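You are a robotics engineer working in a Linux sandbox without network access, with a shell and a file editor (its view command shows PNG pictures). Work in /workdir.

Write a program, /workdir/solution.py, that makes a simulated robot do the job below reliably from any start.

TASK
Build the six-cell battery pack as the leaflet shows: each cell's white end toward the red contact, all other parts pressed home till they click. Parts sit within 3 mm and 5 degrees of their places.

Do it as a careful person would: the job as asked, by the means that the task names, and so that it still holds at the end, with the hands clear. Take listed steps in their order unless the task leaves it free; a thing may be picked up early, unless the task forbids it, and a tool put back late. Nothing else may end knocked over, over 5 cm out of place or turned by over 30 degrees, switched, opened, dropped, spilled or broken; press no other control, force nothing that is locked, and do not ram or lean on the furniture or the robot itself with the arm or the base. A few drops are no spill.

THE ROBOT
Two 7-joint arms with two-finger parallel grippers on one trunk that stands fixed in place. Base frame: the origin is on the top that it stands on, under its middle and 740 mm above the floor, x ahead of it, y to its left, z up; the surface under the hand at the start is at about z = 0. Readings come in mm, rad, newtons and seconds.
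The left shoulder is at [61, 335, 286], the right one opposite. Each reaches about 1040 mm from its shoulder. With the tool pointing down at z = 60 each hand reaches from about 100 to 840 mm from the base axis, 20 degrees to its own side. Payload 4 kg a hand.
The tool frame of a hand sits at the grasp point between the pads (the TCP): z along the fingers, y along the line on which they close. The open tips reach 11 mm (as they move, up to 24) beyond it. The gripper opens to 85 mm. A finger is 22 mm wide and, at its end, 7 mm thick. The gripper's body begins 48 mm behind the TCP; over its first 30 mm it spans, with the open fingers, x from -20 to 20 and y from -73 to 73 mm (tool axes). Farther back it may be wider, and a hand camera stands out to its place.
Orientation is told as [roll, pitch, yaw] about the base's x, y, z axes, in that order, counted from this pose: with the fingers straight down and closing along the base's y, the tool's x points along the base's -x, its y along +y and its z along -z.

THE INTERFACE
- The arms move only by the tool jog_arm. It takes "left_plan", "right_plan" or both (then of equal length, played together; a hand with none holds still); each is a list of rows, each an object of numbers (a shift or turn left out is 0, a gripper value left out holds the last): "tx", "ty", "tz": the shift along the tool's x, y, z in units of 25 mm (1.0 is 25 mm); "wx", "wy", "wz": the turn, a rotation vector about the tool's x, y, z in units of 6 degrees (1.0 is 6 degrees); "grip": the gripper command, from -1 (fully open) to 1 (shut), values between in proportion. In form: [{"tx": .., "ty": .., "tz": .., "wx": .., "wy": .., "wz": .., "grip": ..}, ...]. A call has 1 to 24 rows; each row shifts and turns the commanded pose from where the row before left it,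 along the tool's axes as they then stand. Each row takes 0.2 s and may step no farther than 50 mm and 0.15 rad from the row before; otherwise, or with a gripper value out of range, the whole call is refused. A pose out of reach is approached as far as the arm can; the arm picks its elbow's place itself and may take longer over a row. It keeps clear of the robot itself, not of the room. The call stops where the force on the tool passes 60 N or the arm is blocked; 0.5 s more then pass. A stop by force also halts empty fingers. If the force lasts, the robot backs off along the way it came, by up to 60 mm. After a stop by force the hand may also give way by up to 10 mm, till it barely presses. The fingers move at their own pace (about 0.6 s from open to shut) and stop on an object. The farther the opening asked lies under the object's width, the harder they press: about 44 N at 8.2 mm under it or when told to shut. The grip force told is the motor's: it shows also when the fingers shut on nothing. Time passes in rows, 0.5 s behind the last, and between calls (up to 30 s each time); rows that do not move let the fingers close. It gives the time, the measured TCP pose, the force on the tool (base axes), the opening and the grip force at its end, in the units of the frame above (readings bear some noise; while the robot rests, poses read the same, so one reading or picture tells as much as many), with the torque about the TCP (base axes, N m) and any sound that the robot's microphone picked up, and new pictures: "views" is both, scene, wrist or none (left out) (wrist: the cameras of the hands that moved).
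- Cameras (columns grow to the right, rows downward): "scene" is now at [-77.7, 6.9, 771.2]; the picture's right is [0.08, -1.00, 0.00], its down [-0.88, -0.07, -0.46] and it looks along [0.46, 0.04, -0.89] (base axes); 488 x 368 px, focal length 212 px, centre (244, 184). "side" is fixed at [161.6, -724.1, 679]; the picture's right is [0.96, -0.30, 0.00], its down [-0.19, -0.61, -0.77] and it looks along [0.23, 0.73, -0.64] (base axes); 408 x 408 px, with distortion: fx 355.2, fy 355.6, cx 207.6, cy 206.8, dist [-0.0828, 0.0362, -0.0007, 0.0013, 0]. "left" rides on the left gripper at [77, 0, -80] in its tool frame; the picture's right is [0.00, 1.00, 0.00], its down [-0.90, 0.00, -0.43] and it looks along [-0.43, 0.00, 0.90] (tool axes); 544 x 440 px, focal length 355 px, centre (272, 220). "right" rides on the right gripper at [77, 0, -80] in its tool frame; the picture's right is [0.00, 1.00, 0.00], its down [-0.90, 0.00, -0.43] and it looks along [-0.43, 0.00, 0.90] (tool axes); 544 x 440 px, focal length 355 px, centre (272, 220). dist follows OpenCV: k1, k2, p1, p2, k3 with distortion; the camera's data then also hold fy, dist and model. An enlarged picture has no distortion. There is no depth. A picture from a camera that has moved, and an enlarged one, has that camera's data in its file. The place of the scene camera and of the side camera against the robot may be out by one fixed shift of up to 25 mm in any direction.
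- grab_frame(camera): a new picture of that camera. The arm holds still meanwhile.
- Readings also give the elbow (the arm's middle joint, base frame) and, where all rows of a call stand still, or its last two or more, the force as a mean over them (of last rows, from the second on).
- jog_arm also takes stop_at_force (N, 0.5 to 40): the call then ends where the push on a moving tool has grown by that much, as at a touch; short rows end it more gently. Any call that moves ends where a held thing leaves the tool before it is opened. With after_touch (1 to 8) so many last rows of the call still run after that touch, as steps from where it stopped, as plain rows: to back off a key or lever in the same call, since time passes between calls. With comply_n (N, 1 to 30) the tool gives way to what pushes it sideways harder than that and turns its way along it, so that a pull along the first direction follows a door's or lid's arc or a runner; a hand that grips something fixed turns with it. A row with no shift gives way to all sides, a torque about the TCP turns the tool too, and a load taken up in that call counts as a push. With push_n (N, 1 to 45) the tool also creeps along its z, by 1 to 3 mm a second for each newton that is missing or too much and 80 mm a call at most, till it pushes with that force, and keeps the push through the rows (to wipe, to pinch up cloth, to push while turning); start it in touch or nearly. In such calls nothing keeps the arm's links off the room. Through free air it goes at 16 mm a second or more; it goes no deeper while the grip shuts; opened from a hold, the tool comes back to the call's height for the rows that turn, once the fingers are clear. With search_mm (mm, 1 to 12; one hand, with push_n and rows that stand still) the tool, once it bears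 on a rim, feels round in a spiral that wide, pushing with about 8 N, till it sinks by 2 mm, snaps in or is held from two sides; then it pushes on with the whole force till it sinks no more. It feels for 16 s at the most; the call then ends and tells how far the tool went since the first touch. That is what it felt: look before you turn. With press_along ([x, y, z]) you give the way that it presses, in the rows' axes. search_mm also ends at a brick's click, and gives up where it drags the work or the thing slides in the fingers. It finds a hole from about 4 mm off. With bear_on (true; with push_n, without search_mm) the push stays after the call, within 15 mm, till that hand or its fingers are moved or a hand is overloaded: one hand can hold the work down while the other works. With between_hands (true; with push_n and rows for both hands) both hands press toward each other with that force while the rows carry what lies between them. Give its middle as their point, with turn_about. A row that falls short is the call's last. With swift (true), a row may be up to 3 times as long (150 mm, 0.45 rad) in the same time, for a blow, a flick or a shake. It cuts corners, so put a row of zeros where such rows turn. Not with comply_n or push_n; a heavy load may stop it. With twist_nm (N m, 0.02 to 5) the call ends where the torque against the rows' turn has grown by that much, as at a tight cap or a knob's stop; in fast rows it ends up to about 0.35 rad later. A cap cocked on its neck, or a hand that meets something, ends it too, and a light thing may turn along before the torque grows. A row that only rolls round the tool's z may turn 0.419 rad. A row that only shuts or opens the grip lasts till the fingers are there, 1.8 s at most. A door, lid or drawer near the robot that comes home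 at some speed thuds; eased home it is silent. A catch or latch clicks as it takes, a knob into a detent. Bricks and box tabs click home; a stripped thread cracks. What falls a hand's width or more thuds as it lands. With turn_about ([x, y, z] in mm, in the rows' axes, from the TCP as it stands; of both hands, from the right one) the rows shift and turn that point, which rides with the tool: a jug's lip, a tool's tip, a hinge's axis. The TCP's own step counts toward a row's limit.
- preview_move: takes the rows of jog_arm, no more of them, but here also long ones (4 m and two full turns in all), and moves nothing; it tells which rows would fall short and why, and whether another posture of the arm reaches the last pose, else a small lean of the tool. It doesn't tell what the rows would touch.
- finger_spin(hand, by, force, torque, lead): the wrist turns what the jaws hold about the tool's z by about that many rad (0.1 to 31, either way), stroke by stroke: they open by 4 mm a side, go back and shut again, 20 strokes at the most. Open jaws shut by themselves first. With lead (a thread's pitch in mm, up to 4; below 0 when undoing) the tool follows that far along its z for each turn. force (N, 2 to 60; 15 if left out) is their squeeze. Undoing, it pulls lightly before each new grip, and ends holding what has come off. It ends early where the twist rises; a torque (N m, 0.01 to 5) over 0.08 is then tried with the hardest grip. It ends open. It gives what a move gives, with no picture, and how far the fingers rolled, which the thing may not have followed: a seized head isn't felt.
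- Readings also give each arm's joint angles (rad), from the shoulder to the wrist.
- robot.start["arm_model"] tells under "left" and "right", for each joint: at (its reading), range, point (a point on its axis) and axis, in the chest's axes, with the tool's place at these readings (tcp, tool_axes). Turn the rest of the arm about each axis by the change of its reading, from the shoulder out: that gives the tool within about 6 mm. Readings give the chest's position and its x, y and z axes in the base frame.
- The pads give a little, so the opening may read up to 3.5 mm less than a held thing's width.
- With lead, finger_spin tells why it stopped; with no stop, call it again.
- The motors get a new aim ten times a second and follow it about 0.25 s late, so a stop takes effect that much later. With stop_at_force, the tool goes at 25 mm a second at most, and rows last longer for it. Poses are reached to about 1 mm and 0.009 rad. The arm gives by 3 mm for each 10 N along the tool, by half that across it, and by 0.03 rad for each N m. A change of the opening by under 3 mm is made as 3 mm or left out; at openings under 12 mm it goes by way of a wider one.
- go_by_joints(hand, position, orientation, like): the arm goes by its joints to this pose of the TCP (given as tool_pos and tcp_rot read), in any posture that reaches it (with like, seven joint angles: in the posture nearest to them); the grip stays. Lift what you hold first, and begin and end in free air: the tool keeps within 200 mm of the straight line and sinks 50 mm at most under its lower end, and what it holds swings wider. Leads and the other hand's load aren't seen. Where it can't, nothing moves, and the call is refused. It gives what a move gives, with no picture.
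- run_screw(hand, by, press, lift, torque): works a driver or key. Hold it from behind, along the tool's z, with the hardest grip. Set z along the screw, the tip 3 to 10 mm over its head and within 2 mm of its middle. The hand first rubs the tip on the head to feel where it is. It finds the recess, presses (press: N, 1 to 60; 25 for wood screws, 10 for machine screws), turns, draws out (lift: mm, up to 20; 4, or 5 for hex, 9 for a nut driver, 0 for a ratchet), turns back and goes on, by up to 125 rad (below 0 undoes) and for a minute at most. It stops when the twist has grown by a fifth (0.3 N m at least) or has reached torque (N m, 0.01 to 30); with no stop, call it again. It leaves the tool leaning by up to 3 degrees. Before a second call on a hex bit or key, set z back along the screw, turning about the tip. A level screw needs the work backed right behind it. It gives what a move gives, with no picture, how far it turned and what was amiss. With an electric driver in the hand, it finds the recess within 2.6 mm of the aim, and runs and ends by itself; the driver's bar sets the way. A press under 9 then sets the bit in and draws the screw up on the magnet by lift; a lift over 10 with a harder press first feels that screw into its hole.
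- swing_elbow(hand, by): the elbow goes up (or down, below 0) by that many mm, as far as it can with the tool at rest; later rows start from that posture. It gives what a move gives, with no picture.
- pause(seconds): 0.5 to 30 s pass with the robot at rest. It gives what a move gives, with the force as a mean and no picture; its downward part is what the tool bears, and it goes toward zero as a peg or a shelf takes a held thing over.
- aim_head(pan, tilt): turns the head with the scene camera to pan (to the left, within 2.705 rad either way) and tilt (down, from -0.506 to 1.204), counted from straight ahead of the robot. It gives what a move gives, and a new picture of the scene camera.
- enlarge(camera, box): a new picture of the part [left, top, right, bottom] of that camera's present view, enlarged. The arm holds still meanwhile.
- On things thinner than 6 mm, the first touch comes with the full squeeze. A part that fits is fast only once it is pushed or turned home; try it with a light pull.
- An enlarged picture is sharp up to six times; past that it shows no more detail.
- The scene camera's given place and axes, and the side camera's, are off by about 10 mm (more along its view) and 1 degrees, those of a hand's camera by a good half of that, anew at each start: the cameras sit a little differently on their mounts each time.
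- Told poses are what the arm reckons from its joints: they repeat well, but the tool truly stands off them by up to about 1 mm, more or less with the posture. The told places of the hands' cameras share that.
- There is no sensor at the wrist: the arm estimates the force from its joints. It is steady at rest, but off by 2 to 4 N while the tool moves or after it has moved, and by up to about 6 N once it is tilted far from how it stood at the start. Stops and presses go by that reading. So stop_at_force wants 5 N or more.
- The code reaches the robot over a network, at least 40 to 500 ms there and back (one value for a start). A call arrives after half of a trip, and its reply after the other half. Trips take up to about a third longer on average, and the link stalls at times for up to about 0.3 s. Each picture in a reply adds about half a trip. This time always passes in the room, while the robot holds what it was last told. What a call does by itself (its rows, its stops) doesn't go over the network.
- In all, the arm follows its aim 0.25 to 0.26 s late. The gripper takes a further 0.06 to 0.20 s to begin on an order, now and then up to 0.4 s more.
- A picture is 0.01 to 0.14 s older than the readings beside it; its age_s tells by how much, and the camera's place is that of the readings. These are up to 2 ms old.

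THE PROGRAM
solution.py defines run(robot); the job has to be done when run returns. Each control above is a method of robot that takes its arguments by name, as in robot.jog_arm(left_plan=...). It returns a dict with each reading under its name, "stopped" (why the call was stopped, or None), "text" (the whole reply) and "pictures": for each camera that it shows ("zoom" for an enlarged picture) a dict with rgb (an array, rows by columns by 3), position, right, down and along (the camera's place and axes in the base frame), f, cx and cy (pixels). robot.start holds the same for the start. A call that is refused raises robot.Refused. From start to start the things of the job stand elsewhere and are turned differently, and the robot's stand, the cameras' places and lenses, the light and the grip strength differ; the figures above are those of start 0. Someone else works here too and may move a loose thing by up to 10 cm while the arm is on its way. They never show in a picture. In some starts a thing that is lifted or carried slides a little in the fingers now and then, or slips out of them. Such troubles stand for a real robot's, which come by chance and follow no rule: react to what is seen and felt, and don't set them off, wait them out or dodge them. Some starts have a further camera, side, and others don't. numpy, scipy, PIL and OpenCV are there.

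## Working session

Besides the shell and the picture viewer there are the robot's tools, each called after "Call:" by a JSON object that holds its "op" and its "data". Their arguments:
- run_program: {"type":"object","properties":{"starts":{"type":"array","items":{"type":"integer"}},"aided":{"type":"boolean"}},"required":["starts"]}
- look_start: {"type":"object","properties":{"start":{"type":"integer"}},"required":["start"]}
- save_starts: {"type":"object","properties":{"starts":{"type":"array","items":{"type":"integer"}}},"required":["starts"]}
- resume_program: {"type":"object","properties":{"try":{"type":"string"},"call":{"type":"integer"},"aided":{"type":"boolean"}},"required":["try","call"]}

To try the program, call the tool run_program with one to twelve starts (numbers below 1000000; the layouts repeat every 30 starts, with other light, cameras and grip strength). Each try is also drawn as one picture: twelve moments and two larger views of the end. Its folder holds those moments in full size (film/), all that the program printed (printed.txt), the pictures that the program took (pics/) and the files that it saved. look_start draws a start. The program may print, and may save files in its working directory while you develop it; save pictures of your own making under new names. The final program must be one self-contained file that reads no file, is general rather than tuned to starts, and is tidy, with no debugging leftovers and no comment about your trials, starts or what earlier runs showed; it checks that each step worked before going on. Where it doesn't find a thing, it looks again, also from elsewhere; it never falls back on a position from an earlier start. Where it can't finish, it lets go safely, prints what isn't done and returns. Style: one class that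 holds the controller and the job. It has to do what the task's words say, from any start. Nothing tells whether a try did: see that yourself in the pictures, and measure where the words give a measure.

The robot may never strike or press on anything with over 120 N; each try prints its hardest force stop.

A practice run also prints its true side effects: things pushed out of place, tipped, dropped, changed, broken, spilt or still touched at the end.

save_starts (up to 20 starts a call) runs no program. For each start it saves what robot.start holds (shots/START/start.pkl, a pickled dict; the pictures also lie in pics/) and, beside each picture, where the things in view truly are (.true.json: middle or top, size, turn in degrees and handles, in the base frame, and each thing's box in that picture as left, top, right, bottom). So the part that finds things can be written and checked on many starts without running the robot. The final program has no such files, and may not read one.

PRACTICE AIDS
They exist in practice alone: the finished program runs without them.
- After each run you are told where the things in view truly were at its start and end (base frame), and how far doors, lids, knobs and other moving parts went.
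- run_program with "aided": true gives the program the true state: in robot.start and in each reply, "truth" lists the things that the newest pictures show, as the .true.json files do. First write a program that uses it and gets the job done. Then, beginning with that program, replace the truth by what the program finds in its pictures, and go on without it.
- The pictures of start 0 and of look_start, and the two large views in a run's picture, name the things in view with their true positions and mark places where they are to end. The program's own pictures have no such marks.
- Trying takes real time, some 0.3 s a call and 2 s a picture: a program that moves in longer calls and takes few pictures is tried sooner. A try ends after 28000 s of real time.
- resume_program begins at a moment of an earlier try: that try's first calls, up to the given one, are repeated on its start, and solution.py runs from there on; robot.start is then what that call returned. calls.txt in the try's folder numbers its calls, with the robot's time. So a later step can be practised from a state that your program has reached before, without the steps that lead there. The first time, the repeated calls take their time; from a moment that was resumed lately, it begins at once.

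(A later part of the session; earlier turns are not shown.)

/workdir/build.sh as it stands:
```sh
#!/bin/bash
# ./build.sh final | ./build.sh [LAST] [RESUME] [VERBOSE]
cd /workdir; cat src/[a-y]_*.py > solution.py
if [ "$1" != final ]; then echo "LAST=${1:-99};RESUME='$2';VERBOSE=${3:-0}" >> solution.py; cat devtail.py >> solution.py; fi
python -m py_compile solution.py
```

View /workdir/v/a.png

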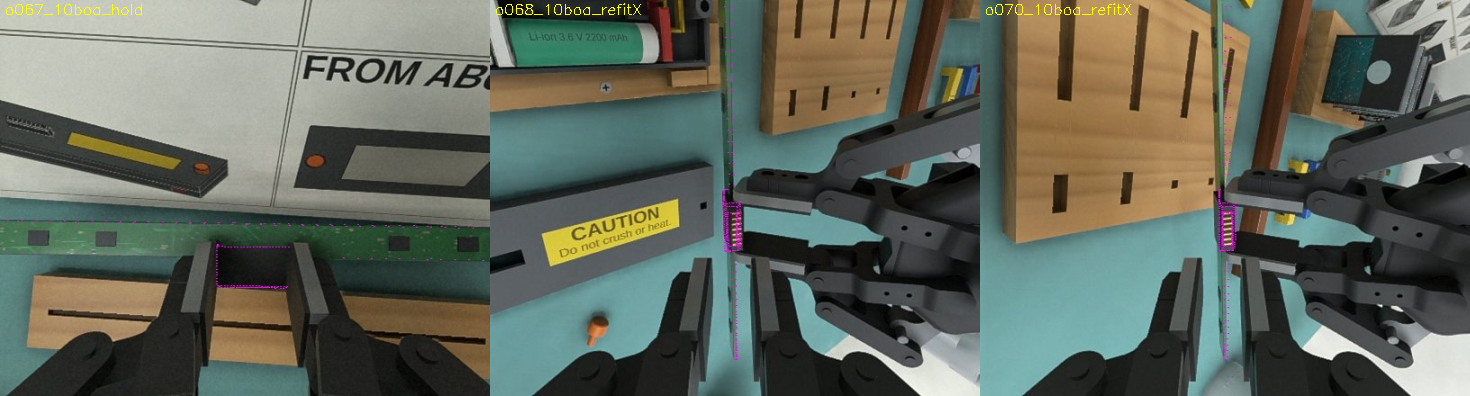

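```bash
cd /workdir && cat src/a_geo.py src/d_arm.py | cut -c1-140
```

```text
import contextlib
import functools
import itertools
from types import SimpleNamespace

import cv2
import numpy as np
from scipy.spatial import ConvexHull
from scipy.spatial.transform import Rotation

X, Y, Z = np.eye(3)
HANDS = ("left", "right")
OTHER = {"left": "right", "right": "left"}


class Record(SimpleNamespace):
    """A bundle of named values, equal only to itself."""
    __eq__, __ne__, __hash__ = object.__eq__, object.__ne__, object.__hash__


class Mishap(Exception):
    """A step did not go as planned."""


# --------------------------------------------------------------------------
# Poses: 4 x 4 matrices, millimetres and radians
# --------------------------------------------------------------------------

def unit(v):
    return v / np.maximum(np.linalg.norm(v, axis=-1, keepdims=True), 1e-12)


def frame(axes=None, origin=(0, 0, 0)):
    pose = np.eye(4)
    pose[:3, :3] = np.eye(3) if axes is None else axes
    pose[:3, 3] = origin
    return pose


def shift(*v):
    return frame(None, np.ravel(v))


def turn(vector, about=(0, 0, 0)):
    axes = cv2.Rodrigues(np.array(vector, float))[0]
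    return frame(axes, about - axes @ about)


def spin(axis, degrees, about=(0, 0, 0)):
    return turn(axis * np.radians(degrees), about)


def stack(vectors, shifts):
    """Poses from rotation vectors and shifts."""
    poses = np.tile(np.eye(4), (len(vectors), 1, 1))
    poses[:, :3, :3], poses[:, :3, 3] = Rotation.from_rotvec(vectors).as_matrix(), shifts
    return poses


def inv(pose):
    return np.linalg.inv(pose)


def apply(pose, points):
    """Points in the outer frame; a stack of poses gives a stack of point sets."""
    points = np.asarray(points, float)
    if pose.ndim == 2:
        return points @ pose[:3, :3].T + pose[:3, 3]
    return points @ np.swapaxes(pose[..., :3, :3], -1, -2) + pose[..., None, :3, 3]


def rotvec(axes):
    return Rotation.from_matrix(axes[..., :3, :3]).as_rotvec()


def apart(a, b):
    """Distance (mm) and angle (degrees) between two poses."""
    return np.linalg.norm(a[:3, 3] - b[:3, 3]), np.degrees(np.linalg.norm(rotvec(inv(a) @ b)))


def swing(a, b):
    """Rotation vector of the least turn that takes direction a to direction b."""
    axis = np.cross(a, b)
    return unit(axis) * np.arctan2(np.linalg.norm(axis), a @ b)


def tool(origin, closing, approach):
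    """Tool pose with its fingers along `approach`, closing along `closing`."""
    z = unit(np.array(approach, float))
    y = unit(closing - z * (z @ closing))
    return frame(np.column_stack([np.cross(y, z), y, z]), origin)


def tilt(poses):
    """Degrees by which tools are off pointing straight down."""
    return np.degrees(np.arccos(np.clip(-poses[..., 2, 2], -1, 1)))


def behind(poses, distance):
    return poses @ shift(0, 0, -distance)


def above(poses, height):
    return shift(0, 0, height) @ poses


def grid(*ranges):
    return np.array(list(itertools.product(*ranges)), float)


def downward(origin, yaw=0.0, pitch=0.0):
    return shift(origin) @ spin(Z, yaw) @ spin(Y, 180 + pitch)


# --------------------------------------------------------------------------
# Shapes: unions of convex solids, with samples along their edges
# --------------------------------------------------------------------------

def block(xs, ys, zs, top=0.0, bottom=0.0):
    """Corners of a box; `top` and `bottom` are the chamfers of these faces."""
    (x0, x1), (y0, y1), (z0, z1) = sorted(xs), sorted(ys), sorted(zs)
    layers = ((z0, bottom), (z0 + bottom, 0), (z1 - top, 0), (z1, top))
    return np.unique([(x, y, z) for z, c in layers
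                      for x in (x0 + c, x1 - c) for y in (y0 + c, y1 - c)], axis=0).astype(float)


def pm(half, middle=0.0):
    return middle - half, middle + half


def lathe(profile, sides=32):
    angles = np.arange(sides) * 2 * np.pi / sides
    return np.array([(r * np.cos(a), r * np.sin(a), z) for r, z in profile for a in angles])


def mirrored(solids, *axes):
    for axis in axes:
        solids = solids + [s * (1 - 2 * axis) for s in solids]
    return solids


def depth_in(planes, points):
    """How deep points lie in a convex piece; below 0 outside."""
    return -(planes[:, :3] @ points.reshape(-1, 3).T + planes[:, 3:]).max(axis=0).reshape(points.shape[:-1])


def hull_edges(corners, hull, step, most=200):
    """Samples along the edges of a convex piece: place, direction and the normals of both faces."""
    normals, rows = hull.equations[:, :3], []
    for i, (simplex, neighbours) in enumerate(zip(hull.simplices, hull.neighbors)):
        for k, j in enumerate(neighbours):
            a, b = corners[np.delete(simplex, k)]
            length = np.linalg.norm(b - a)
            if j > i and normals[i] @ normals[j] < 0.9999 and length > 0.3:
                count = int(np.clip(round(length / step), 1, most))
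                rows += [(a + (b - a) * (m + 0.5) / count, (b - a) / length, normals[i], normals[j])
                         for m in range(count)]
    return np.array(rows)


def hull_skin(pieces, hulls, count):
    """Points spread evenly over the pieces (so is every leading run of them), their normals and owners."""
    facets = np.vstack([piece[hull.simplices] for piece, hull in zip(pieces, hulls)])
    owner = np.repeat(np.arange(len(hulls)), [len(hull.simplices) for hull in hulls])
    sides = facets[:, 1:] - facets[:, :1]
    area = np.cumsum(np.linalg.norm(np.cross(sides[:, 0], sides[:, 1]), axis=1)) / 2
    spread = (0.5 + np.arange(count)[:, None] / 1.22074408460576 ** np.arange(1, 4)) % 1
    facet = np.searchsorted(area, spread[:, 0] * area[-1])
    weights = np.sqrt(spread[:, 1:2]) * np.column_stack([spread[:, 2], 1 - spread[:, 2]])
    at = facets[facet, 0] + np.sum(weights[..., None] * sides[facet], axis=1)
    return at, np.vstack([hull.equations[:, :3] for hull in hulls])[facet], owner[facet], area[-1] / count


def ball_round(piece):
    return piece.mean(axis=0), np.linalg.norm(piece - piece.mean(axis=0), axis=1).max()


def planes_of(hull):
    return np.unique(hull.equations.round(6), axis=0)


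def skin_of(points, give):
    """Points on a surface and the extra room wanted at each, in small patches of equal count."""
    patches = [np.arange(len(points))]
    while len(patches[0]) > 16:
        patches = [half for patch in patches for half in np.array_split(
            patch[np.argsort(points[patch, np.ptp(points[patch], axis=0).argmax()])], 2)]
    index = np.array([np.resize(patch, len(patches[0])) for patch in patches])
    middles = points[index].mean(axis=1)
    return Record(points=points[index], give=give[index], middles=middles,
                  radii=(np.linalg.norm(points[index] - middles[:, None], axis=2) + give[index]).max(axis=1))


def shape(step, solids, marks=None, most=200):
    """`solids` and `marks` map paints to convex pieces; marks are thin prints that hide nothing."""
    painted = [(paint, piece) for group in (solids, marks or {}) for paint in group for piece in group[paint]]
    paints, pieces = zip(*painted)
    solids = pieces[:sum(map(len, solids.values()))]
    hulls = [ConvexHull(piece) for piece in pieces]
    planes = list(map(planes_of, hulls))
    edges = [hull_edges(piece, hull, step, most) for piece, hull in zip(pieces, hulls)]
    owner = np.repeat(np.arange(len(edges)), list(map(len, edges)))
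    at, along, first, second = np.vstack(edges).transpose(1, 0, 2)
    keep = np.ones(len(at), bool)
    for k, solid in enumerate(planes[:len(solids)]):
        def depth(a, b, solid=solid):
            return depth_in(solid, at + 0.15 * (a * first + b * second))
        seam = ((depth(1, -1) > 0) | (depth(-1, 1) > 0)) & (depth(1, 1) <= 0)
        flush = (depth(1, 0) > -0.01) | (depth(0, 1) > -0.01)
        keep &= (owner == k) | ~((seam & flush) | (depth(0, 0) > 0.03))
    spots, normals, owners, patch = hull_skin(pieces, hulls, 4000)
    bare = np.all([(owners == k) | (depth_in(piece, spots + 0.03 * normals) < 0) for k, piece in enumerate(planes)], 0)
    corners = np.vstack(solids)
    corners = corners[ConvexHull(corners).vertices]
    middle, sparse = (corners.min(axis=0) + corners.max(axis=0)) / 2, at[::len(at) // 250 + 1]
    return Record(solids=solids, planes=planes[:len(solids)], painted=painted, corners=corners, middle=middle,
                  radius=np.linalg.norm(corners - middle, axis=1).max(), balls=list(map(ball_round, solids)),
                  skin=skin_of(sparse, np.zeros(len(sparse))),
                  at=at[keep], along=along[keep], first=first[keep], second=second[keep],
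                  spots=spots[bare], normals=normals[bare], paints=np.array(paints)[owners[bare]], area=patch * bare.sum())


def bulk(solids):
    """A shape that only stands in the way."""
    return Record(solids=solids, planes=[planes_of(ConvexHull(s)) for s in solids], balls=list(map(ball_round, solids)))


def moved(form, pose):
    """The edges and solids of a shape in an outer frame."""
    axes = pose[:3, :3].T
    return Record(at=apply(pose, form.at), along=form.along @ axes, first=form.first @ axes, second=form.second @ axes,
                  planes=[planes @ inv(pose) for planes in form.planes], middle=apply(pose, form.middle),
                  balls=[(apply(pose, middle), radius) for middle, radius in form.balls])


def screened(thing, pose, points, eye):
    """Which points the thing hides from the eye."""
    points, eye = apply(inv(pose), points), apply(inv(pose), eye)
    rays = unit(points - eye)
    hidden = np.zeros(len(points), bool)
    for planes, (middle, radius) in zip(thing.planes, thing.balls):
        near = np.flatnonzero(~hidden & (np.sum((middle - eye) ** 2) - (rays @ (middle - eye)) ** 2 < radius ** 2))
        if len(near):
            a = points[near] @ planes[:, :3].T + planes[:, 3] + 0.05
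            b = planes[:, :3] @ eye + planes[:, 3] + 0.05
            cross = a / np.where(a == b, 1e-9, a - b)
            enter = np.where(a > 0, np.where(b > 0, 2, cross), 0).max(axis=1)
            leave = np.where((a <= 0) & (b > 0), cross, 1).min(axis=1)
            hidden[near] = enter < leave
    return hidden


# --------------------------------------------------------------------------
# The arms: their joints with the elbow up, and straight paths as rows for jog_arm
# --------------------------------------------------------------------------

SIDE = {"left": 1, "right": -1}
SHOULDER = {hand: np.array([60.0, 330.0 * side, 285.8]) for hand, side in SIDE.items()}
UPPER_ARM, FOREARM, WRIST_TO_TCP = 420.8, 314.4, 309.5
JOINT_RANGE = np.array([(-1.3, -0.2, 0, 0.8, -2.6, -1.7, -2.7), (1.1, 1.1, 0, 2.35, 2.8, 1.9, 2.8)])
LEVERS = np.array([27, 27, 17, 23, 13, 17, 5])


def tool_poses(hand, angles):
    """The poses of the tool for a stack of joint angles."""
    side, poses = SIDE[hand], np.eye(4)
    offsets = SHOULDER[hand], 0 * Z, 11.7 * side * Y, UPPER_ARM * Z - 12.8 * side * Y, FOREARM * Z, 0 * Z, 0 * Z
    for offset, axis, angle in zip(offsets, (-side * Z, Y, side * Z, Y, side * Z, Y, side * Z), np.transpose(angles)):
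        poses = poses @ stack(angle[:, None] * axis, offset)
    return poses @ shift(WRIST_TO_TCP * Z) @ spin(Z, 180)


def span_of(hand, poses):
    """The line from the shoulder to the wrist, and its length."""
    line = poses[..., :3, 3] - WRIST_TO_TCP * poses[..., :3, 2] - SHOULDER[hand]
    return line, np.linalg.norm(line, axis=-1)


def postures(hand, poses):
    """Joint angles that reach the poses with the elbow at its highest, with the wrist bent one way and the other."""
    def corner(a, b, opposite):
        return np.arccos(np.clip((a ** 2 + b ** 2 - opposite ** 2) / (2 * a * b), -1, 1))
    side, (line, span) = SIDE[hand], span_of(hand, poses)
    heading = np.arctan2(line[..., 1], line[..., 0])
    lean = np.arccos(line[..., 2] / span) - corner(UPPER_ARM, span, FOREARM)
    elbow = np.pi - corner(UPPER_ARM, FOREARM, span)
    across = unit(np.cross(Z, line))
    along = np.sin(lean + elbow)[..., None] * np.cross(across, Z) + np.cos(lean + elbow)[..., None] * Z
    local = np.stack([np.cross(across, along), across, along], axis=-2) @ poses[..., :3, :3]
    return np.stack([np.stack([
        -side * heading, lean, 0 * lean, elbow, side * np.arctan2(way * local[..., 1, 2], way * local[..., 0, 2]),
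        way * np.arccos(np.clip(local[..., 2, 2], -1, 1)), side * np.arctan2(-way * local[..., 2, 1], way * local[..., 2, 0])
    ], axis=-1) for way in (1, -1)])


def within_limits(angles):
    return np.all((angles >= JOINT_RANGE[0] - 0.3) & (angles <= JOINT_RANGE[1] + 0.1))


def raised_ways(start, end):
    """Series of joint angles from one posture to another, straight or by a raised arm, the quickest first."""
    def stop(share, lift):
        angles = start + share * (end - start)
        return angles + lift * np.array([0, -1, 0, 0, 0, np.cos(angles[4]), 0])
    found = [np.array([start, *(stop(share, lift) for share in shares), end]) for lift in (0.15, 0.3, 0.5, 0.75)
             for shares in ([0.5], [0.1], [0.9], [0.2, 0.8], [0, 0.7], [0.3, 1], [0, 1])]
    found = [way for way in found if within_limits(way[1:-1])]
    return sorted([np.array([start, end]), *found], key=lambda way: np.sum(0.5 + np.abs(np.diff(way, axis=0)).max(axis=1)))


def roaming_way(start, end, free, random):
    """A way found by growing chains of free legs from both ends till they meet; None if they don't."""
    def nearest(chains, angles):
        return min(chains, key=lambda chain: np.abs(chain[-1] - angles) @ LEVERS)
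    trees = [[start]], [[end]]
    for side in [0, 1] * 1500:
        aim = random.uniform(*JOINT_RANGE)
        chain = nearest(trees[side], aim)
        step = chain[-1] + (aim - chain[-1]) * random.uniform(0, 0.5) + random.normal(size=7) * (1, 1, 0, 1, 2, 2, 0) / 6
        if within_limits(step) and free(chain[-1], step):
            trees[side].append(chain + [step])
            other = nearest(trees[1 - side], step)
            if free(step, other[-1]):
                chain = (chain + [step] + other[::-1])[::1 - 2 * side]
                kept = [0]
                while kept[-1] < len(chain) - 1:
                    kept.append(next((k for k in range(len(chain) - 1, kept[-1] + 1, -1)
                                      if free(chain[kept[-1]], chain[k])), kept[-1] + 1))
                return np.array(chain)[kept]
    return None


def low_ways(hand, start, end):
    """Series of joint angles that keep the tool over the straight line and near the bench, the lowest first."""
    ends, moving = tool_poses(hand, np.array([start, end]))[:, :3, 3], [0, 1, 3]
    if tool_poses(hand, np.linspace(start, end, 12))[:, 2, 3].max() < ends[:, 2].max() + 30:
        yield np.array([start, end])
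    count = 3 + int(np.abs(end - start).max() / 0.7)
    for height in range(int(ends[:, 2].mean()), 220, 25):
        way, places = np.linspace(start, end, count), np.linspace(*ends, count)[1:-1] * (1, 1, 0) + height * Z
        for _ in range(6):
            at, *moved_to = (tool_poses(hand, way[1:-1] + step)[:, :3, 3] for step in (0, *np.eye(7)[moving] / 100))
            steps = np.linalg.solve(100 * (np.stack(moved_to, axis=2) - at[..., None]), (places - at)[..., None])
            way[1:-1, moving] += np.clip(steps[..., 0], -0.3, 0.3)
        if np.abs(places - at).max() < 5 and within_limits(way[1:-1]):
            yield way


def sweep(hand, start, end):
    """Tool poses, close together, on the straight way of the joints."""
    count = int(np.abs(end - start) @ LEVERS) + 3
    return tool_poses(hand, np.linspace(start, end, count))


def glide(start, goal, stride=45.0, swerve=0.14):
    """Poses along a straight line, the tool turning the short way."""
    way, vector = goal[:3, 3] - start[:3, 3], rotvec(inv(start) @ goal)
    count = int(np.ceil(max(np.linalg.norm(way) / stride, np.linalg.norm(vector) / swerve, 1)))
    shares = np.arange(1, count + 1)[:, None] / count
    return list(stack(0 * shares * Z, shares * way) @ start @ stack(shares * vector, 0 * Z))


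def as_rows(path):
    rows = []
    for a, b in zip(path, path[1:]):
        step = inv(a) @ b
        values = np.r_[step[:3, 3] / 25, np.degrees(rotvec(step)) / 6]
        rows.append(dict(zip(("tx", "ty", "tz", "wx", "wy", "wz"), map(float, values))))
    return rows


def grip_value(opening):
    return float(np.clip(1 - opening / 42.6, -1, 1))
```

```bash
cd /workdir && cat src/c_see.py; sed -n 1,52p src/c_tint.py; sed -n '250,$p' src/c_tint.py; ./build.sh final; python -m pyflakes solution.py 2>&1 | head; awk 'length>120' solution.py | wc -l; awk 'length>125' solution.py | wc -l; wc solution.py
```

```text
# --------------------------------------------------------------------------
# Seeing: pictures, and shapes fitted to their edges
# --------------------------------------------------------------------------

MOUNT = frame(np.array([[0, 1, 0], [-0.9028, 0, -0.4301], [-0.4301, 0, 0.9028]]).T, (77.0, 0, -80.5))
FINE = (2.2, 1.4, 0.9, 0.6, 0.4, 0.4)


def make_view(picture):
    u, _, v = np.linalg.svd(np.column_stack([picture[k] for k in ("right", "down", "along")]))
    return Record(pose=frame(u @ v, picture["position"]), f=picture["f"], rgb=picture["rgb"],
                  centre=np.array([picture["cx"], picture["cy"]]) - 0.5, size=np.array(picture["rgb"].shape[1::-1]),
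                  screens=[], cache={})


def project(view, points):
    local = apply(inv(view.pose), points)
    return local[..., :2] / np.maximum(local[..., 2:], 1.0) * view.f + view.centre


def on_level(view, pixels, height):
    """Where the rays through these pixels meet a level plane."""
    flat = (np.asarray(pixels) - view.centre) / view.f
    rays = np.concatenate([flat, np.ones_like(flat[..., :1])], axis=-1) @ view.pose[:3, :3].T
    return view.pose[:3, 3] + rays * (height - view.pose[2, 3]) / np.minimum(rays[..., 2:], -1e-3)


def in_picture(view, pixels, margin=3):
    return np.all((pixels >= margin) & (pixels <= view.size - 1 - margin), axis=-1)


def sample(image, pixels):
    pixels = np.asarray(pixels, np.float32)
    return cv2.remap(image, pixels[..., 0], pixels[..., 1], cv2.INTER_LINEAR, borderMode=cv2.BORDER_REPLICATE)


def smoothed(view, blur):
    """The picture on a scale on which the grain is alike in light and dark."""
    blur = round(2 ** (round(2 * np.log2(blur)) / 2), 2)
    if blur not in view.cache:
        view.cache[blur] = cv2.GaussianBlur(16 * np.sqrt(view.rgb.astype(np.float32) + 8), (0, 0), blur)
    return view.cache[blur]


def visible_edges(thing, pose, view, screens=()):
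    """Indices of the edge samples of a thing that a view should show."""
    eye = view.pose[:3, 3]
    to_eye = apply(inv(pose), eye) - thing.at
    first, second = (np.sum(n * to_eye, axis=1) > 0 for n in (thing.first, thing.second))
    sharp = np.sum(thing.first * thing.second, axis=1) < 0.9
    points = apply(pose, thing.at)
    index = np.flatnonzero(((first != second) | (first & sharp)) & in_picture(view, project(view, points)))
    for screen in ((thing, pose), *screens, *view.screens):
        index = index[~screened(*screen, points[index], eye)]
    return index


def edge_normals(view, points, along):
    pixels = project(view, points)
    tangent = unit(project(view, points + 0.1 * along) - pixels)
    return pixels, np.stack([tangent[..., 1], -tangent[..., 0]], axis=-1)


def find_edges(view, pixels, normals, reach):
    """Offset along each normal to the likeliest picture edge within reach (pixels), and its contrast."""
    step = max(0.5, reach / 12)
    offsets = np.arange(-np.ceil(reach / step) - 2, np.ceil(reach / step) + 2.5) * step
    image = smoothed(view, max(0.7, step))
    line = pixels[:, None] + offsets[:, None] * normals[:, None]
    side = 1.5 * max(1.0, step) * normals[:, None, ::-1] * (1, -1)
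    profile = sum(sample(image, line + k * side) for k in (-1, 0, 1)) / 3
    slope = np.linalg.norm(profile[:, 2:] - profile[:, :-2], axis=2) * max(1.0, 0.5 / step + 0.5) / 2
    middle = slope[:, 1:-1]
    peaks = (middle >= slope[:, 2:]) & (middle > slope[:, :-2]) & (middle > 1.5)
    merit = peaks * np.sqrt(middle) * np.exp(-0.5 * (offsets[2:-2] / (0.6 * reach)) ** 2)
    best, rows = merit.argmax(axis=1), np.arange(len(pixels))
    a, b, c = (slope[rows, best + k] for k in range(3))
    offset = offsets[2:-2][best] + step * np.clip(0.5 * (a - c) / np.minimum(a - 2 * b + c, -1e-6), -1, 1)
    return offset, b * peaks[rows, best]


def fit(thing, pose, views, reaches, slack=(10, 10, 10, 0.5, 0.5, 0.5), screens=(), basis=np.eye(3)):
    """Move a shape onto the edges in the views, searching as far as `reaches` says (mm) in turn.

    `slack` is how far the pose is expected to be out: along and about the axes of `basis`.
    Gives the pose and the share of the shape's edges that the pictures bear out."""
    things = thing if isinstance(thing, list) else [thing] * len(views)
    total, borne, seen = np.zeros(6), 0.0, 0
    stiffness = np.diag(1 / np.square(np.array(slack, float)))
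    pivot = things[0].middle
    for number, reach in enumerate(reaches):
        middle = apply(pose, pivot)
        if number % 2 == 0:
            indices = [visible_edges(t, pose, v, screens) for t, v in zip(things, views)]
        rows, borne, seen = [], 0.0, 0
        for one, view, index in zip(things, views, indices):
            if len(index) < 3:
                continue
            points = apply(pose, one.at[index])
            pixels, normals = edge_normals(view, points, one.along[index] @ pose[:3, :3].T)
            scale = view.f / apply(inv(view.pose), points)[:, 2]
            wide = max(reach * np.median(scale), 1.5)
            offset, contrast = find_edges(view, pixels, normals, wide)
            across = np.column_stack([normals, -np.sum(normals * (pixels - view.centre), axis=1) / view.f])
            across = across @ view.pose[:3, :3].T * scale[:, None]
            jacobian = np.hstack([across @ basis, np.cross(points - middle, across) @ basis])
            trust = np.minimum(contrast / 5, 1)
            rows.append(np.column_stack([jacobian, offset, trust, np.full(len(index), wide)]))
            borne += np.sum(np.minimum(contrast / 3, 1) * (np.abs(offset) < np.maximum(0.25 * scale, 0.9)))
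            seen += len(index)
        if not rows:
            return pose, 0.0
        rows = np.vstack(rows)
        jacobian, offset, trust, wide = rows[:, :6], rows[:, 6], rows[:, 7], rows[:, 8]
        change = np.zeros(6)
        for tight in (0.6, 0.4, 0.3):
            weight = trust / (1 + ((offset - jacobian @ change) / (tight * wide)) ** 2) / np.maximum(wide, 2) ** 2
            weighted = jacobian * weight[:, None]
            change = np.linalg.solve(weighted.T @ jacobian + stiffness, weighted.T @ offset - stiffness @ total)
        total += change
        pose = shift(basis @ change[:3]) @ turn(basis @ change[3:], middle) @ pose
    return pose, borne / max(seen, 1)


def edge_maps(view, blur):
    """Contrast across each of eight directions, levelled so that faint edges count too."""
    key = ("edges", blur)
    if key not in view.cache:
        image = smoothed(view, blur)
        gx, gy = (cv2.Sobel(image, cv2.CV_32F, *order) * (blur / 8) for order in ((1, 0), (0, 1)))
        xx, yy, xy = (np.sum(a * b, axis=2) for a, b in ((gx, gx), (gy, gy), (gx, gy)))
        strength, angle = np.sqrt(xx + yy), 0.5 * np.arctan2(2 * xy, xx - yy)
        level = strength / (strength + 4)
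        view.cache[key] = np.stack([level * np.cos(angle - k * np.pi / 8) ** 8 for k in range(8)])
    return view.cache[key]


def edge_score(view, points, along, blur):
    """Mean contrast under each of a stack of edge sample sets."""
    pixels, normals = edge_normals(view, points, along)
    sector = np.round(np.arctan2(normals[..., 1], normals[..., 0]) * 8 / np.pi).astype(int) % 8
    spot = np.clip(pixels.round().astype(int), 0, view.size - 1)
    return np.mean(edge_maps(view, blur)[sector, spot[..., 1], spot[..., 0]] * in_picture(view, pixels), axis=-1)


def nudged(form, pose, view, screens, reach, basis=np.eye(3)):
    """The two poses, shifted along the x and y of `basis` by up to `reach`, whose edges lie best on the picture's."""
    index = visible_edges(form, pose, view, screens)
    index = index[::len(index) // 200 + 1]
    if len(index) < 5:
        return []
    points, along = apply(pose, form.at[index]), form.along[index] @ pose[:3, :3].T
    offsets = grid(*[np.arange(-reach, reach + 0.1, 0.6)] * 2) @ basis[:, :2].T
    blur = float(np.clip(round(0.4 * view.f / apply(inv(view.pose), points)[:, 2].mean()), 1, 3))
    offsets = offsets[np.argsort(-edge_score(view, points + offsets[:, None], along, blur))]
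    others = offsets[np.linalg.norm(offsets - offsets[0], axis=1) > 1.5]
    return [shift(offset) @ pose for offset in (offsets[0], *others[:1])]


def line_of_sight(view, point):
    """Axes with z from the camera to the point and y across the picture."""
    return tool(point, view.pose[:3, 0], point - view.pose[:3, 3])[:3, :3]


def find_pads(view):
    """Rough pose of the finger pads in a view whose frame is the tool's."""
    pads = pads_shape(view.opening)
    index = visible_edges(pads, np.eye(4), view)[::4]
    offsets = grid(*[np.arange(-n, n + 1, step) for n, step in ((14, 1.4), (14, 1.4), (30, 3))]) @ MOUNT[:3, :3].T
    scores = edge_score(view, pads.at[index] + offsets[:, None], pads.along[index], 2.0)
    fits = [fit(pads, shift(offsets[k]), [view], (1.2, 0.8, 0.5, 0.4), (5, 5, 5, 0.01, 0.01, 0.01))
            for k in np.argsort(-scores)[:5]]
    return max(fits, key=lambda found: found[1])


# --------------------------------------------------------------------------
# Finding things by their colours
# --------------------------------------------------------------------------

def tints(rgb):
    """Log ratios of red and blue to green, and the log of the brightness."""
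    log = np.log(cv2.GaussianBlur(rgb.astype(np.float32), (0, 0), 0.8) + 4)
    return np.dstack([log[..., 0] - log[..., 1], log[..., 2] - log[..., 1], log.max(axis=2)])


def mat_tint(views):
    """The tint of the bench's mat, which sets a camera's white balance."""
    seen = np.vstack([tints(view.rgb)[::4, ::4].reshape(-1, 3) for view in views])
    seen = seen[(seen[:, 0] < -0.12) & (seen[:, 1] > seen[:, 0]) & (seen[:, 2] > 3.6)]
    return np.median(seen, axis=0)


def paint_table():
    """The paint for each tint counted from the mat's, in steps of 0.01 from -2."""
    tracks = {MAT: [(-0.03, 0), (0.06, -0.03)], GREY: [(0.3, 0.03), (0.35, -0.04)],
              WOOD: [(0.5, -0.2), (0.63, -0.47), (0.78, -0.9)], ORANGE: [(0.72, -0.24), (0.85, -0.45), (1.05, -1.2)],
              RED: [(0.8, 0.02), (1.45, -0.12), (1.99, -0.3)], BLUE: [(0.1, 0.33), (-0.27, 0.55), (-0.6, 0.8)],
              YELLOW: [(0.45, -0.62), (0.5, -1.4), (0.55, -1.99)], GREEN: [(-0.17, -0.15), (-0.5, -0.22), (-1.2, -0.3)],
              PCB: [(0.02, -0.24), (-0.4, -0.55), (-0.8, -0.8)]}
    distances = []
    for track in tracks.values():
        line = cv2.polylines(np.ones((400, 400), np.uint8), [np.int32(np.array(track) * 100 + 200)], False, 0)
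        distances.append(cv2.distanceTransform(line, cv2.DIST_L2, 5))
    return np.where(np.min(distances, axis=0) < 25, np.array(list(tracks))[np.argmin(distances, axis=0)], UNSEEN)


def reward_table():
    """What it says for a pose that a spot of one paint shows as another."""
    table = np.full((15, 15), -1.0, np.float32)
    table[:, [WOOD, TAKEN]] = -0.5
    table[[WOOD, METAL, PAPER], WOOD + 1:] = -0.2
    for paint, shown in {WHITE: {GREY: 0.4}, GREY: {BLACK: 0.7, WHITE: -0.3}, BLACK: {GREY: 0.6},
                         METAL: {WHITE: 0.6, GREY: 0.6, BLACK: 0.3, MAT: -0.3}, PAPER: {WHITE: 1, GREY: 0.5},
                         GREEN: {PCB: 0.3, WHITE: -0.2, GREY: -0.2}, PCB: {GREEN: 0.5, GREY: -0.2, BLACK: 0},
                         WOOD: {ORANGE: 0.3}, ORANGE: {RED: 0.3}}.items():
        table[paint, list(shown)] = list(shown.values())
    np.fill_diagonal(table, 1)
    table[:, UNSEEN] = table[UNSEEN] = 0
    return table


PAINT_TABLE, REWARD = paint_table().astype(np.uint8), reward_table()


def outline(view, points, margin=0):
            left, right = np.moveaxis(shades[:, :, 1] - (shades[:, :, 0] + shades[:, :, 2]) / 2, 1, 0)
            marks[k] = np.fmax(marks[k], np.sqrt(max(3 * np.mean(left * right), 0)))
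    shown = np.sort(marks[~np.isnan(marks)])
    if len(shown) and shown[-1] > max(0.06, 2 * shown[:-1].max(initial=0)):
        return sides[np.nanargmax(marks)]
    return sides[np.argmax(np.isnan(marks))] if len(shown) == 3 and shown[-1] < 0.03 and np.isnan(marks[::2]).any() else None


def slide_between(form, grip, before, after):
    """How far a held thing has slid along the fingers from one picture of their camera to another; None if it
    no longer looks the same."""
    pose, slides = before.tool @ inv(grip), np.arange(-16, 57) / 4
    shown = np.any([outline(before, apply(pose, solid)) for solid in form.solids], axis=0)
    for screen, place in before.screens:
        shown &= ~np.any([outline(before, apply(place, solid), 3) for solid in screen.solids], axis=0)
    pixels = np.argwhere(shown)[::shown.sum() // 8000 + 1, ::-1]
    if len(pixels) < 100:
        return None
    middle = apply(pose, form.middle)
    moves = project(before, middle + slides[:, None] * before.tool[:3, 2]) - project(before, middle)
    places = (pixels + moves[:, None] - before.centre) * after.f / before.f + after.centre
    match = np.corrcoef(sample(edge_maps(before, 2.0)[4], pixels[None]), sample(edge_maps(after, 2.0)[4], places))[0, 1:]
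    return slides[np.argmax(match)] if match.max() > 0.45 else None
python3.13: No module named pyflakes
16
1
  2024  12828 106424 solution.py
```

```bash
cd /workdir && cat build.sh && ./build.sh final && wc -l solution.py && head -60 solution.py && awk 'length>120' solution.py
```

```text
#!/bin/bash
# ./build.sh final | ./build.sh [LAST] [RESUME] [VERBOSE]
cd /workdir; cat src/[a-y]_*.py > solution.py
if [ "$1" != final ]; then echo "LAST=${1:-99};RESUME='$2';VERBOSE=${3:-0}" >> solution.py; cat devtail.py >> solution.py; fi
python -m py_compile solution.py
2024 solution.py
import contextlib
import functools
import itertools
from types import SimpleNamespace

import cv2
import numpy as np
from scipy.spatial import ConvexHull
from scipy.spatial.transform import Rotation

X, Y, Z = np.eye(3)
HANDS = ("left", "right")
OTHER = {"left": "right", "right": "left"}


class Record(SimpleNamespace):
    """A bundle of named values, equal only to itself."""
    __eq__, __ne__, __hash__ = object.__eq__, object.__ne__, object.__hash__


class Mishap(Exception):
    """A step did not go as planned."""


# --------------------------------------------------------------------------
# Poses: 4 x 4 matrices, millimetres and radians
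# --------------------------------------------------------------------------

def unit(v):
    return v / np.maximum(np.linalg.norm(v, axis=-1, keepdims=True), 1e-12)


def frame(axes=None, origin=(0, 0, 0)):
    pose = np.eye(4)
    pose[:3, :3] = np.eye(3) if axes is None else axes
    pose[:3, 3] = origin
    return pose


def shift(*v):
    return frame(None, np.ravel(v))


def turn(vector, about=(0, 0, 0)):
    axes = cv2.Rodrigues(np.array(vector, float))[0]
    return frame(axes, about - axes @ about)


def spin(axis, degrees, about=(0, 0, 0)):
    return turn(axis * np.radians(degrees), about)


def stack(vectors, shifts):
    """Poses from rotation vectors and shifts."""
    poses = np.tile(np.eye(4), (len(vectors), 1, 1))
    poses[:, :3, :3], poses[:, :3, 3] = Rotation.from_rotvec(vectors).as_matrix(), shifts
    return poses


def inv(pose):
                  spots=spots[bare], normals=normals[bare], paints=np.array(paints)[owners[bare]], area=patch * bare.sum())
    return Record(closing=closing, middle=(low + high) / 2, size=high - low, width=(high - low) @ closing, enough=enough)
                          for start in nudged(form, pose, view, screens, reach, basis) or [pose]), key=lambda found: found[1])
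    return sides[np.argmax(np.isnan(marks))] if len(shown) == 3 and shown[-1] < 0.03 and np.isnan(marks[::2]).any() else None
    match = np.corrcoef(sample(edge_maps(before, 2.0)[4], pixels[None]), sample(edge_maps(after, 2.0)[4], places))[0, 1:]
        way * np.arccos(np.clip(local[..., 2, 2], -1, 1)), side * np.arctan2(-way * local[..., 2, 1], way * local[..., 2, 0])
    return sorted([np.array([start, end]), *found], key=lambda way: np.sum(0.5 + np.abs(np.diff(way, axis=0)).max(axis=1)))
        step = chain[-1] + (aim - chain[-1]) * random.uniform(0, 0.5) + random.normal(size=7) * (1, 1, 0, 1, 2, 2, 0) / 6
                if np.linalg.norm(apply(pose, form.middle) - place) < form.radius + min(thing.sort.shape.radius, 110) + 30]
                                                  for thing in landmarks if showing([view], thing.sort.shape, thing.pose)]
            found = search(sort, views, lambda places: self.on_bench(places) & (low < places[:, 0]) & (places[:, 0] < high),
            return in_picture(lens, project(lens, spots)) & ~screened(fingers_shape(85), tool_pose, spots, lens.pose[:3, 3])
        known = np.max([facing(view.pose[:3, 3]) * framed(view.tool) for view in views] + [np.zeros(len(spots))], axis=0)
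                fits.append(fit_together(sort, canonical(sort, start) @ guise, views, (4, 4, 4, 0.2, 0.2, 0.2), screens))
                options += [Record(cost=cost, hand=hand, pose=pose, grip=grip, width=width, exact=candidates is exact_grips)
        part = min((thing for thing in self.things if thing.sort is sort and not thing.home), key=lambda thing: thing.lost)
```

```bash
cd /workdir && cat ed.py && for f in src/*.py; do awk -v f=$f 'length>120 {print f": "NR": "$0}' $f; done; grep -n "Mishap" src/*.py | head -50; grep -n "class " src/*.py
```

```text
def sub(f, a, b, cnt=1):
    f='/workdir/'+f; s=open(f).read(); assert s.count(a)>=1, (f,a[:60]); assert cnt==0 or s.count(a)==cnt,(a[:60],s.count(a)); open(f,'w').write(s.replace(a,b))
def between(f, a, b, new):
    f='/workdir/'+f; s=open(f).read(); i=s.index(a); j=s.index(b,i) if b else len(s); open(f,'w').write(s[:i]+new+s[j:])
A,B,C,T,D,P,J=('src/'+n+'.py' for n in ('a_geo','b_things','c_see','c_tint','d_arm','e_plan','f_job'))
src/a_geo.py: 220:                   spots=spots[bare], normals=normals[bare], paints=np.array(paints)[owners[bare]], area=patch * bare.sum())
src/b_things.py: 77:     return Record(closing=closing, middle=(low + high) / 2, size=high - low, width=(high - low) @ closing, enough=enough)
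src/c_tint.py: 164:                           for start in nudged(form, pose, view, screens, reach, basis) or [pose]), key=lambda found: found[1])
src/c_tint.py: 255:     return sides[np.argmax(np.isnan(marks))] if len(shown) == 3 and shown[-1] < 0.03 and np.isnan(marks[::2]).any() else None
src/c_tint.py: 271:     match = np.corrcoef(sample(edge_maps(before, 2.0)[4], pixels[None]), sample(edge_maps(after, 2.0)[4], places))[0, 1:]
src/d_arm.py: 42:         way * np.arccos(np.clip(local[..., 2, 2], -1, 1)), side * np.arctan2(-way * local[..., 2, 1], way * local[..., 2, 0])
src/d_arm.py: 58:     return sorted([np.array([start, end]), *found], key=lambda way: np.sum(0.5 + np.abs(np.diff(way, axis=0)).max(axis=1)))
src/d_arm.py: 69:         step = chain[-1] + (aim - chain[-1]) * random.uniform(0, 0.5) + random.normal(size=7) * (1, 1, 0, 1, 2, 2, 0) / 6
src/f_job.py: 73:                 if np.linalg.norm(apply(pose, form.middle) - place) < form.radius + min(thing.sort.shape.radius, 110) + 30]
src/f_job.py: 266:                                                   for thing in landmarks if showing([view], thing.sort.shape, thing.pose)]
src/f_job.py: 297:             found = search(sort, views, lambda places: self.on_bench(places) & (low < places[:, 0]) & (places[:, 0] < high),
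src/f_job.py: 326:             return in_picture(lens, project(lens, spots)) & ~screened(fingers_shape(85), tool_pose, spots, lens.pose[:3, 3])
src/f_job.py: 328:         known = np.max([facing(view.pose[:3, 3]) * framed(view.tool) for view in views] + [np.zeros(len(spots))], axis=0)
src/f_job.py: 389:                 fits.append(fit_together(sort, canonical(sort, start) @ guise, views, (4, 4, 4, 0.2, 0.2, 0.2), screens))
src/f_job.py: 596:                 options += [Record(cost=cost, hand=hand, pose=pose, grip=grip, width=width, exact=candidates is exact_grips)
src/f_job.py: 795:         part = min((thing for thing in self.things if thing.sort is sort and not thing.home), key=lambda thing: thing.lost)
src/a_geo.py:21:class Mishap(Exception):
src/f_job.py:26:        self.robot, self.now, self.troubles = robot, robot.start, (Mishap, robot.Refused, ValueError)
src/f_job.py:97:                raise Mishap("it slipped out of the fingers")
src/f_job.py:139:            raise Mishap("there is no free way for the arm")
src/f_job.py:158:            raise Mishap("the arm did not get to its goal")
src/f_job.py:346:            raise Mishap("there is no place to look at it from")
src/f_job.py:437:            raise Mishap("it is nowhere to be seen")
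src/f_job.py:460:            raise Mishap("it is not where it was")
src/f_job.py:482:            raise Mishap("it is not plain how it sits in the fingers")
src/f_job.py:499:            raise Mishap("its place can't be made out")
src/f_job.py:608:            raise Mishap("there is no room to grip it")
src/f_job.py:649:        raise Mishap("there is no free spot to lay it on")
src/f_job.py:669:        raise Mishap("the fingers did not get hold of it")
src/f_job.py:694:            raise Mishap("it has slid in the fingers")
src/f_job.py:725:            raise Mishap("it has slid in the fingers")
src/f_job.py:736:            raise Mishap("it caught on the rim of its seat")
src/f_job.py:749:            raise Mishap("it is not in its seat")
src/f_job.py:773:        raise Mishap("it did not go home")
src/f_job.py:820:            raise Mishap("the tray is nowhere to be seen")
src/a_geo.py:16:class Record(SimpleNamespace):
src/a_geo.py:21:class Mishap(Exception):
src/f_job.py:22:class PackBuilder:
```

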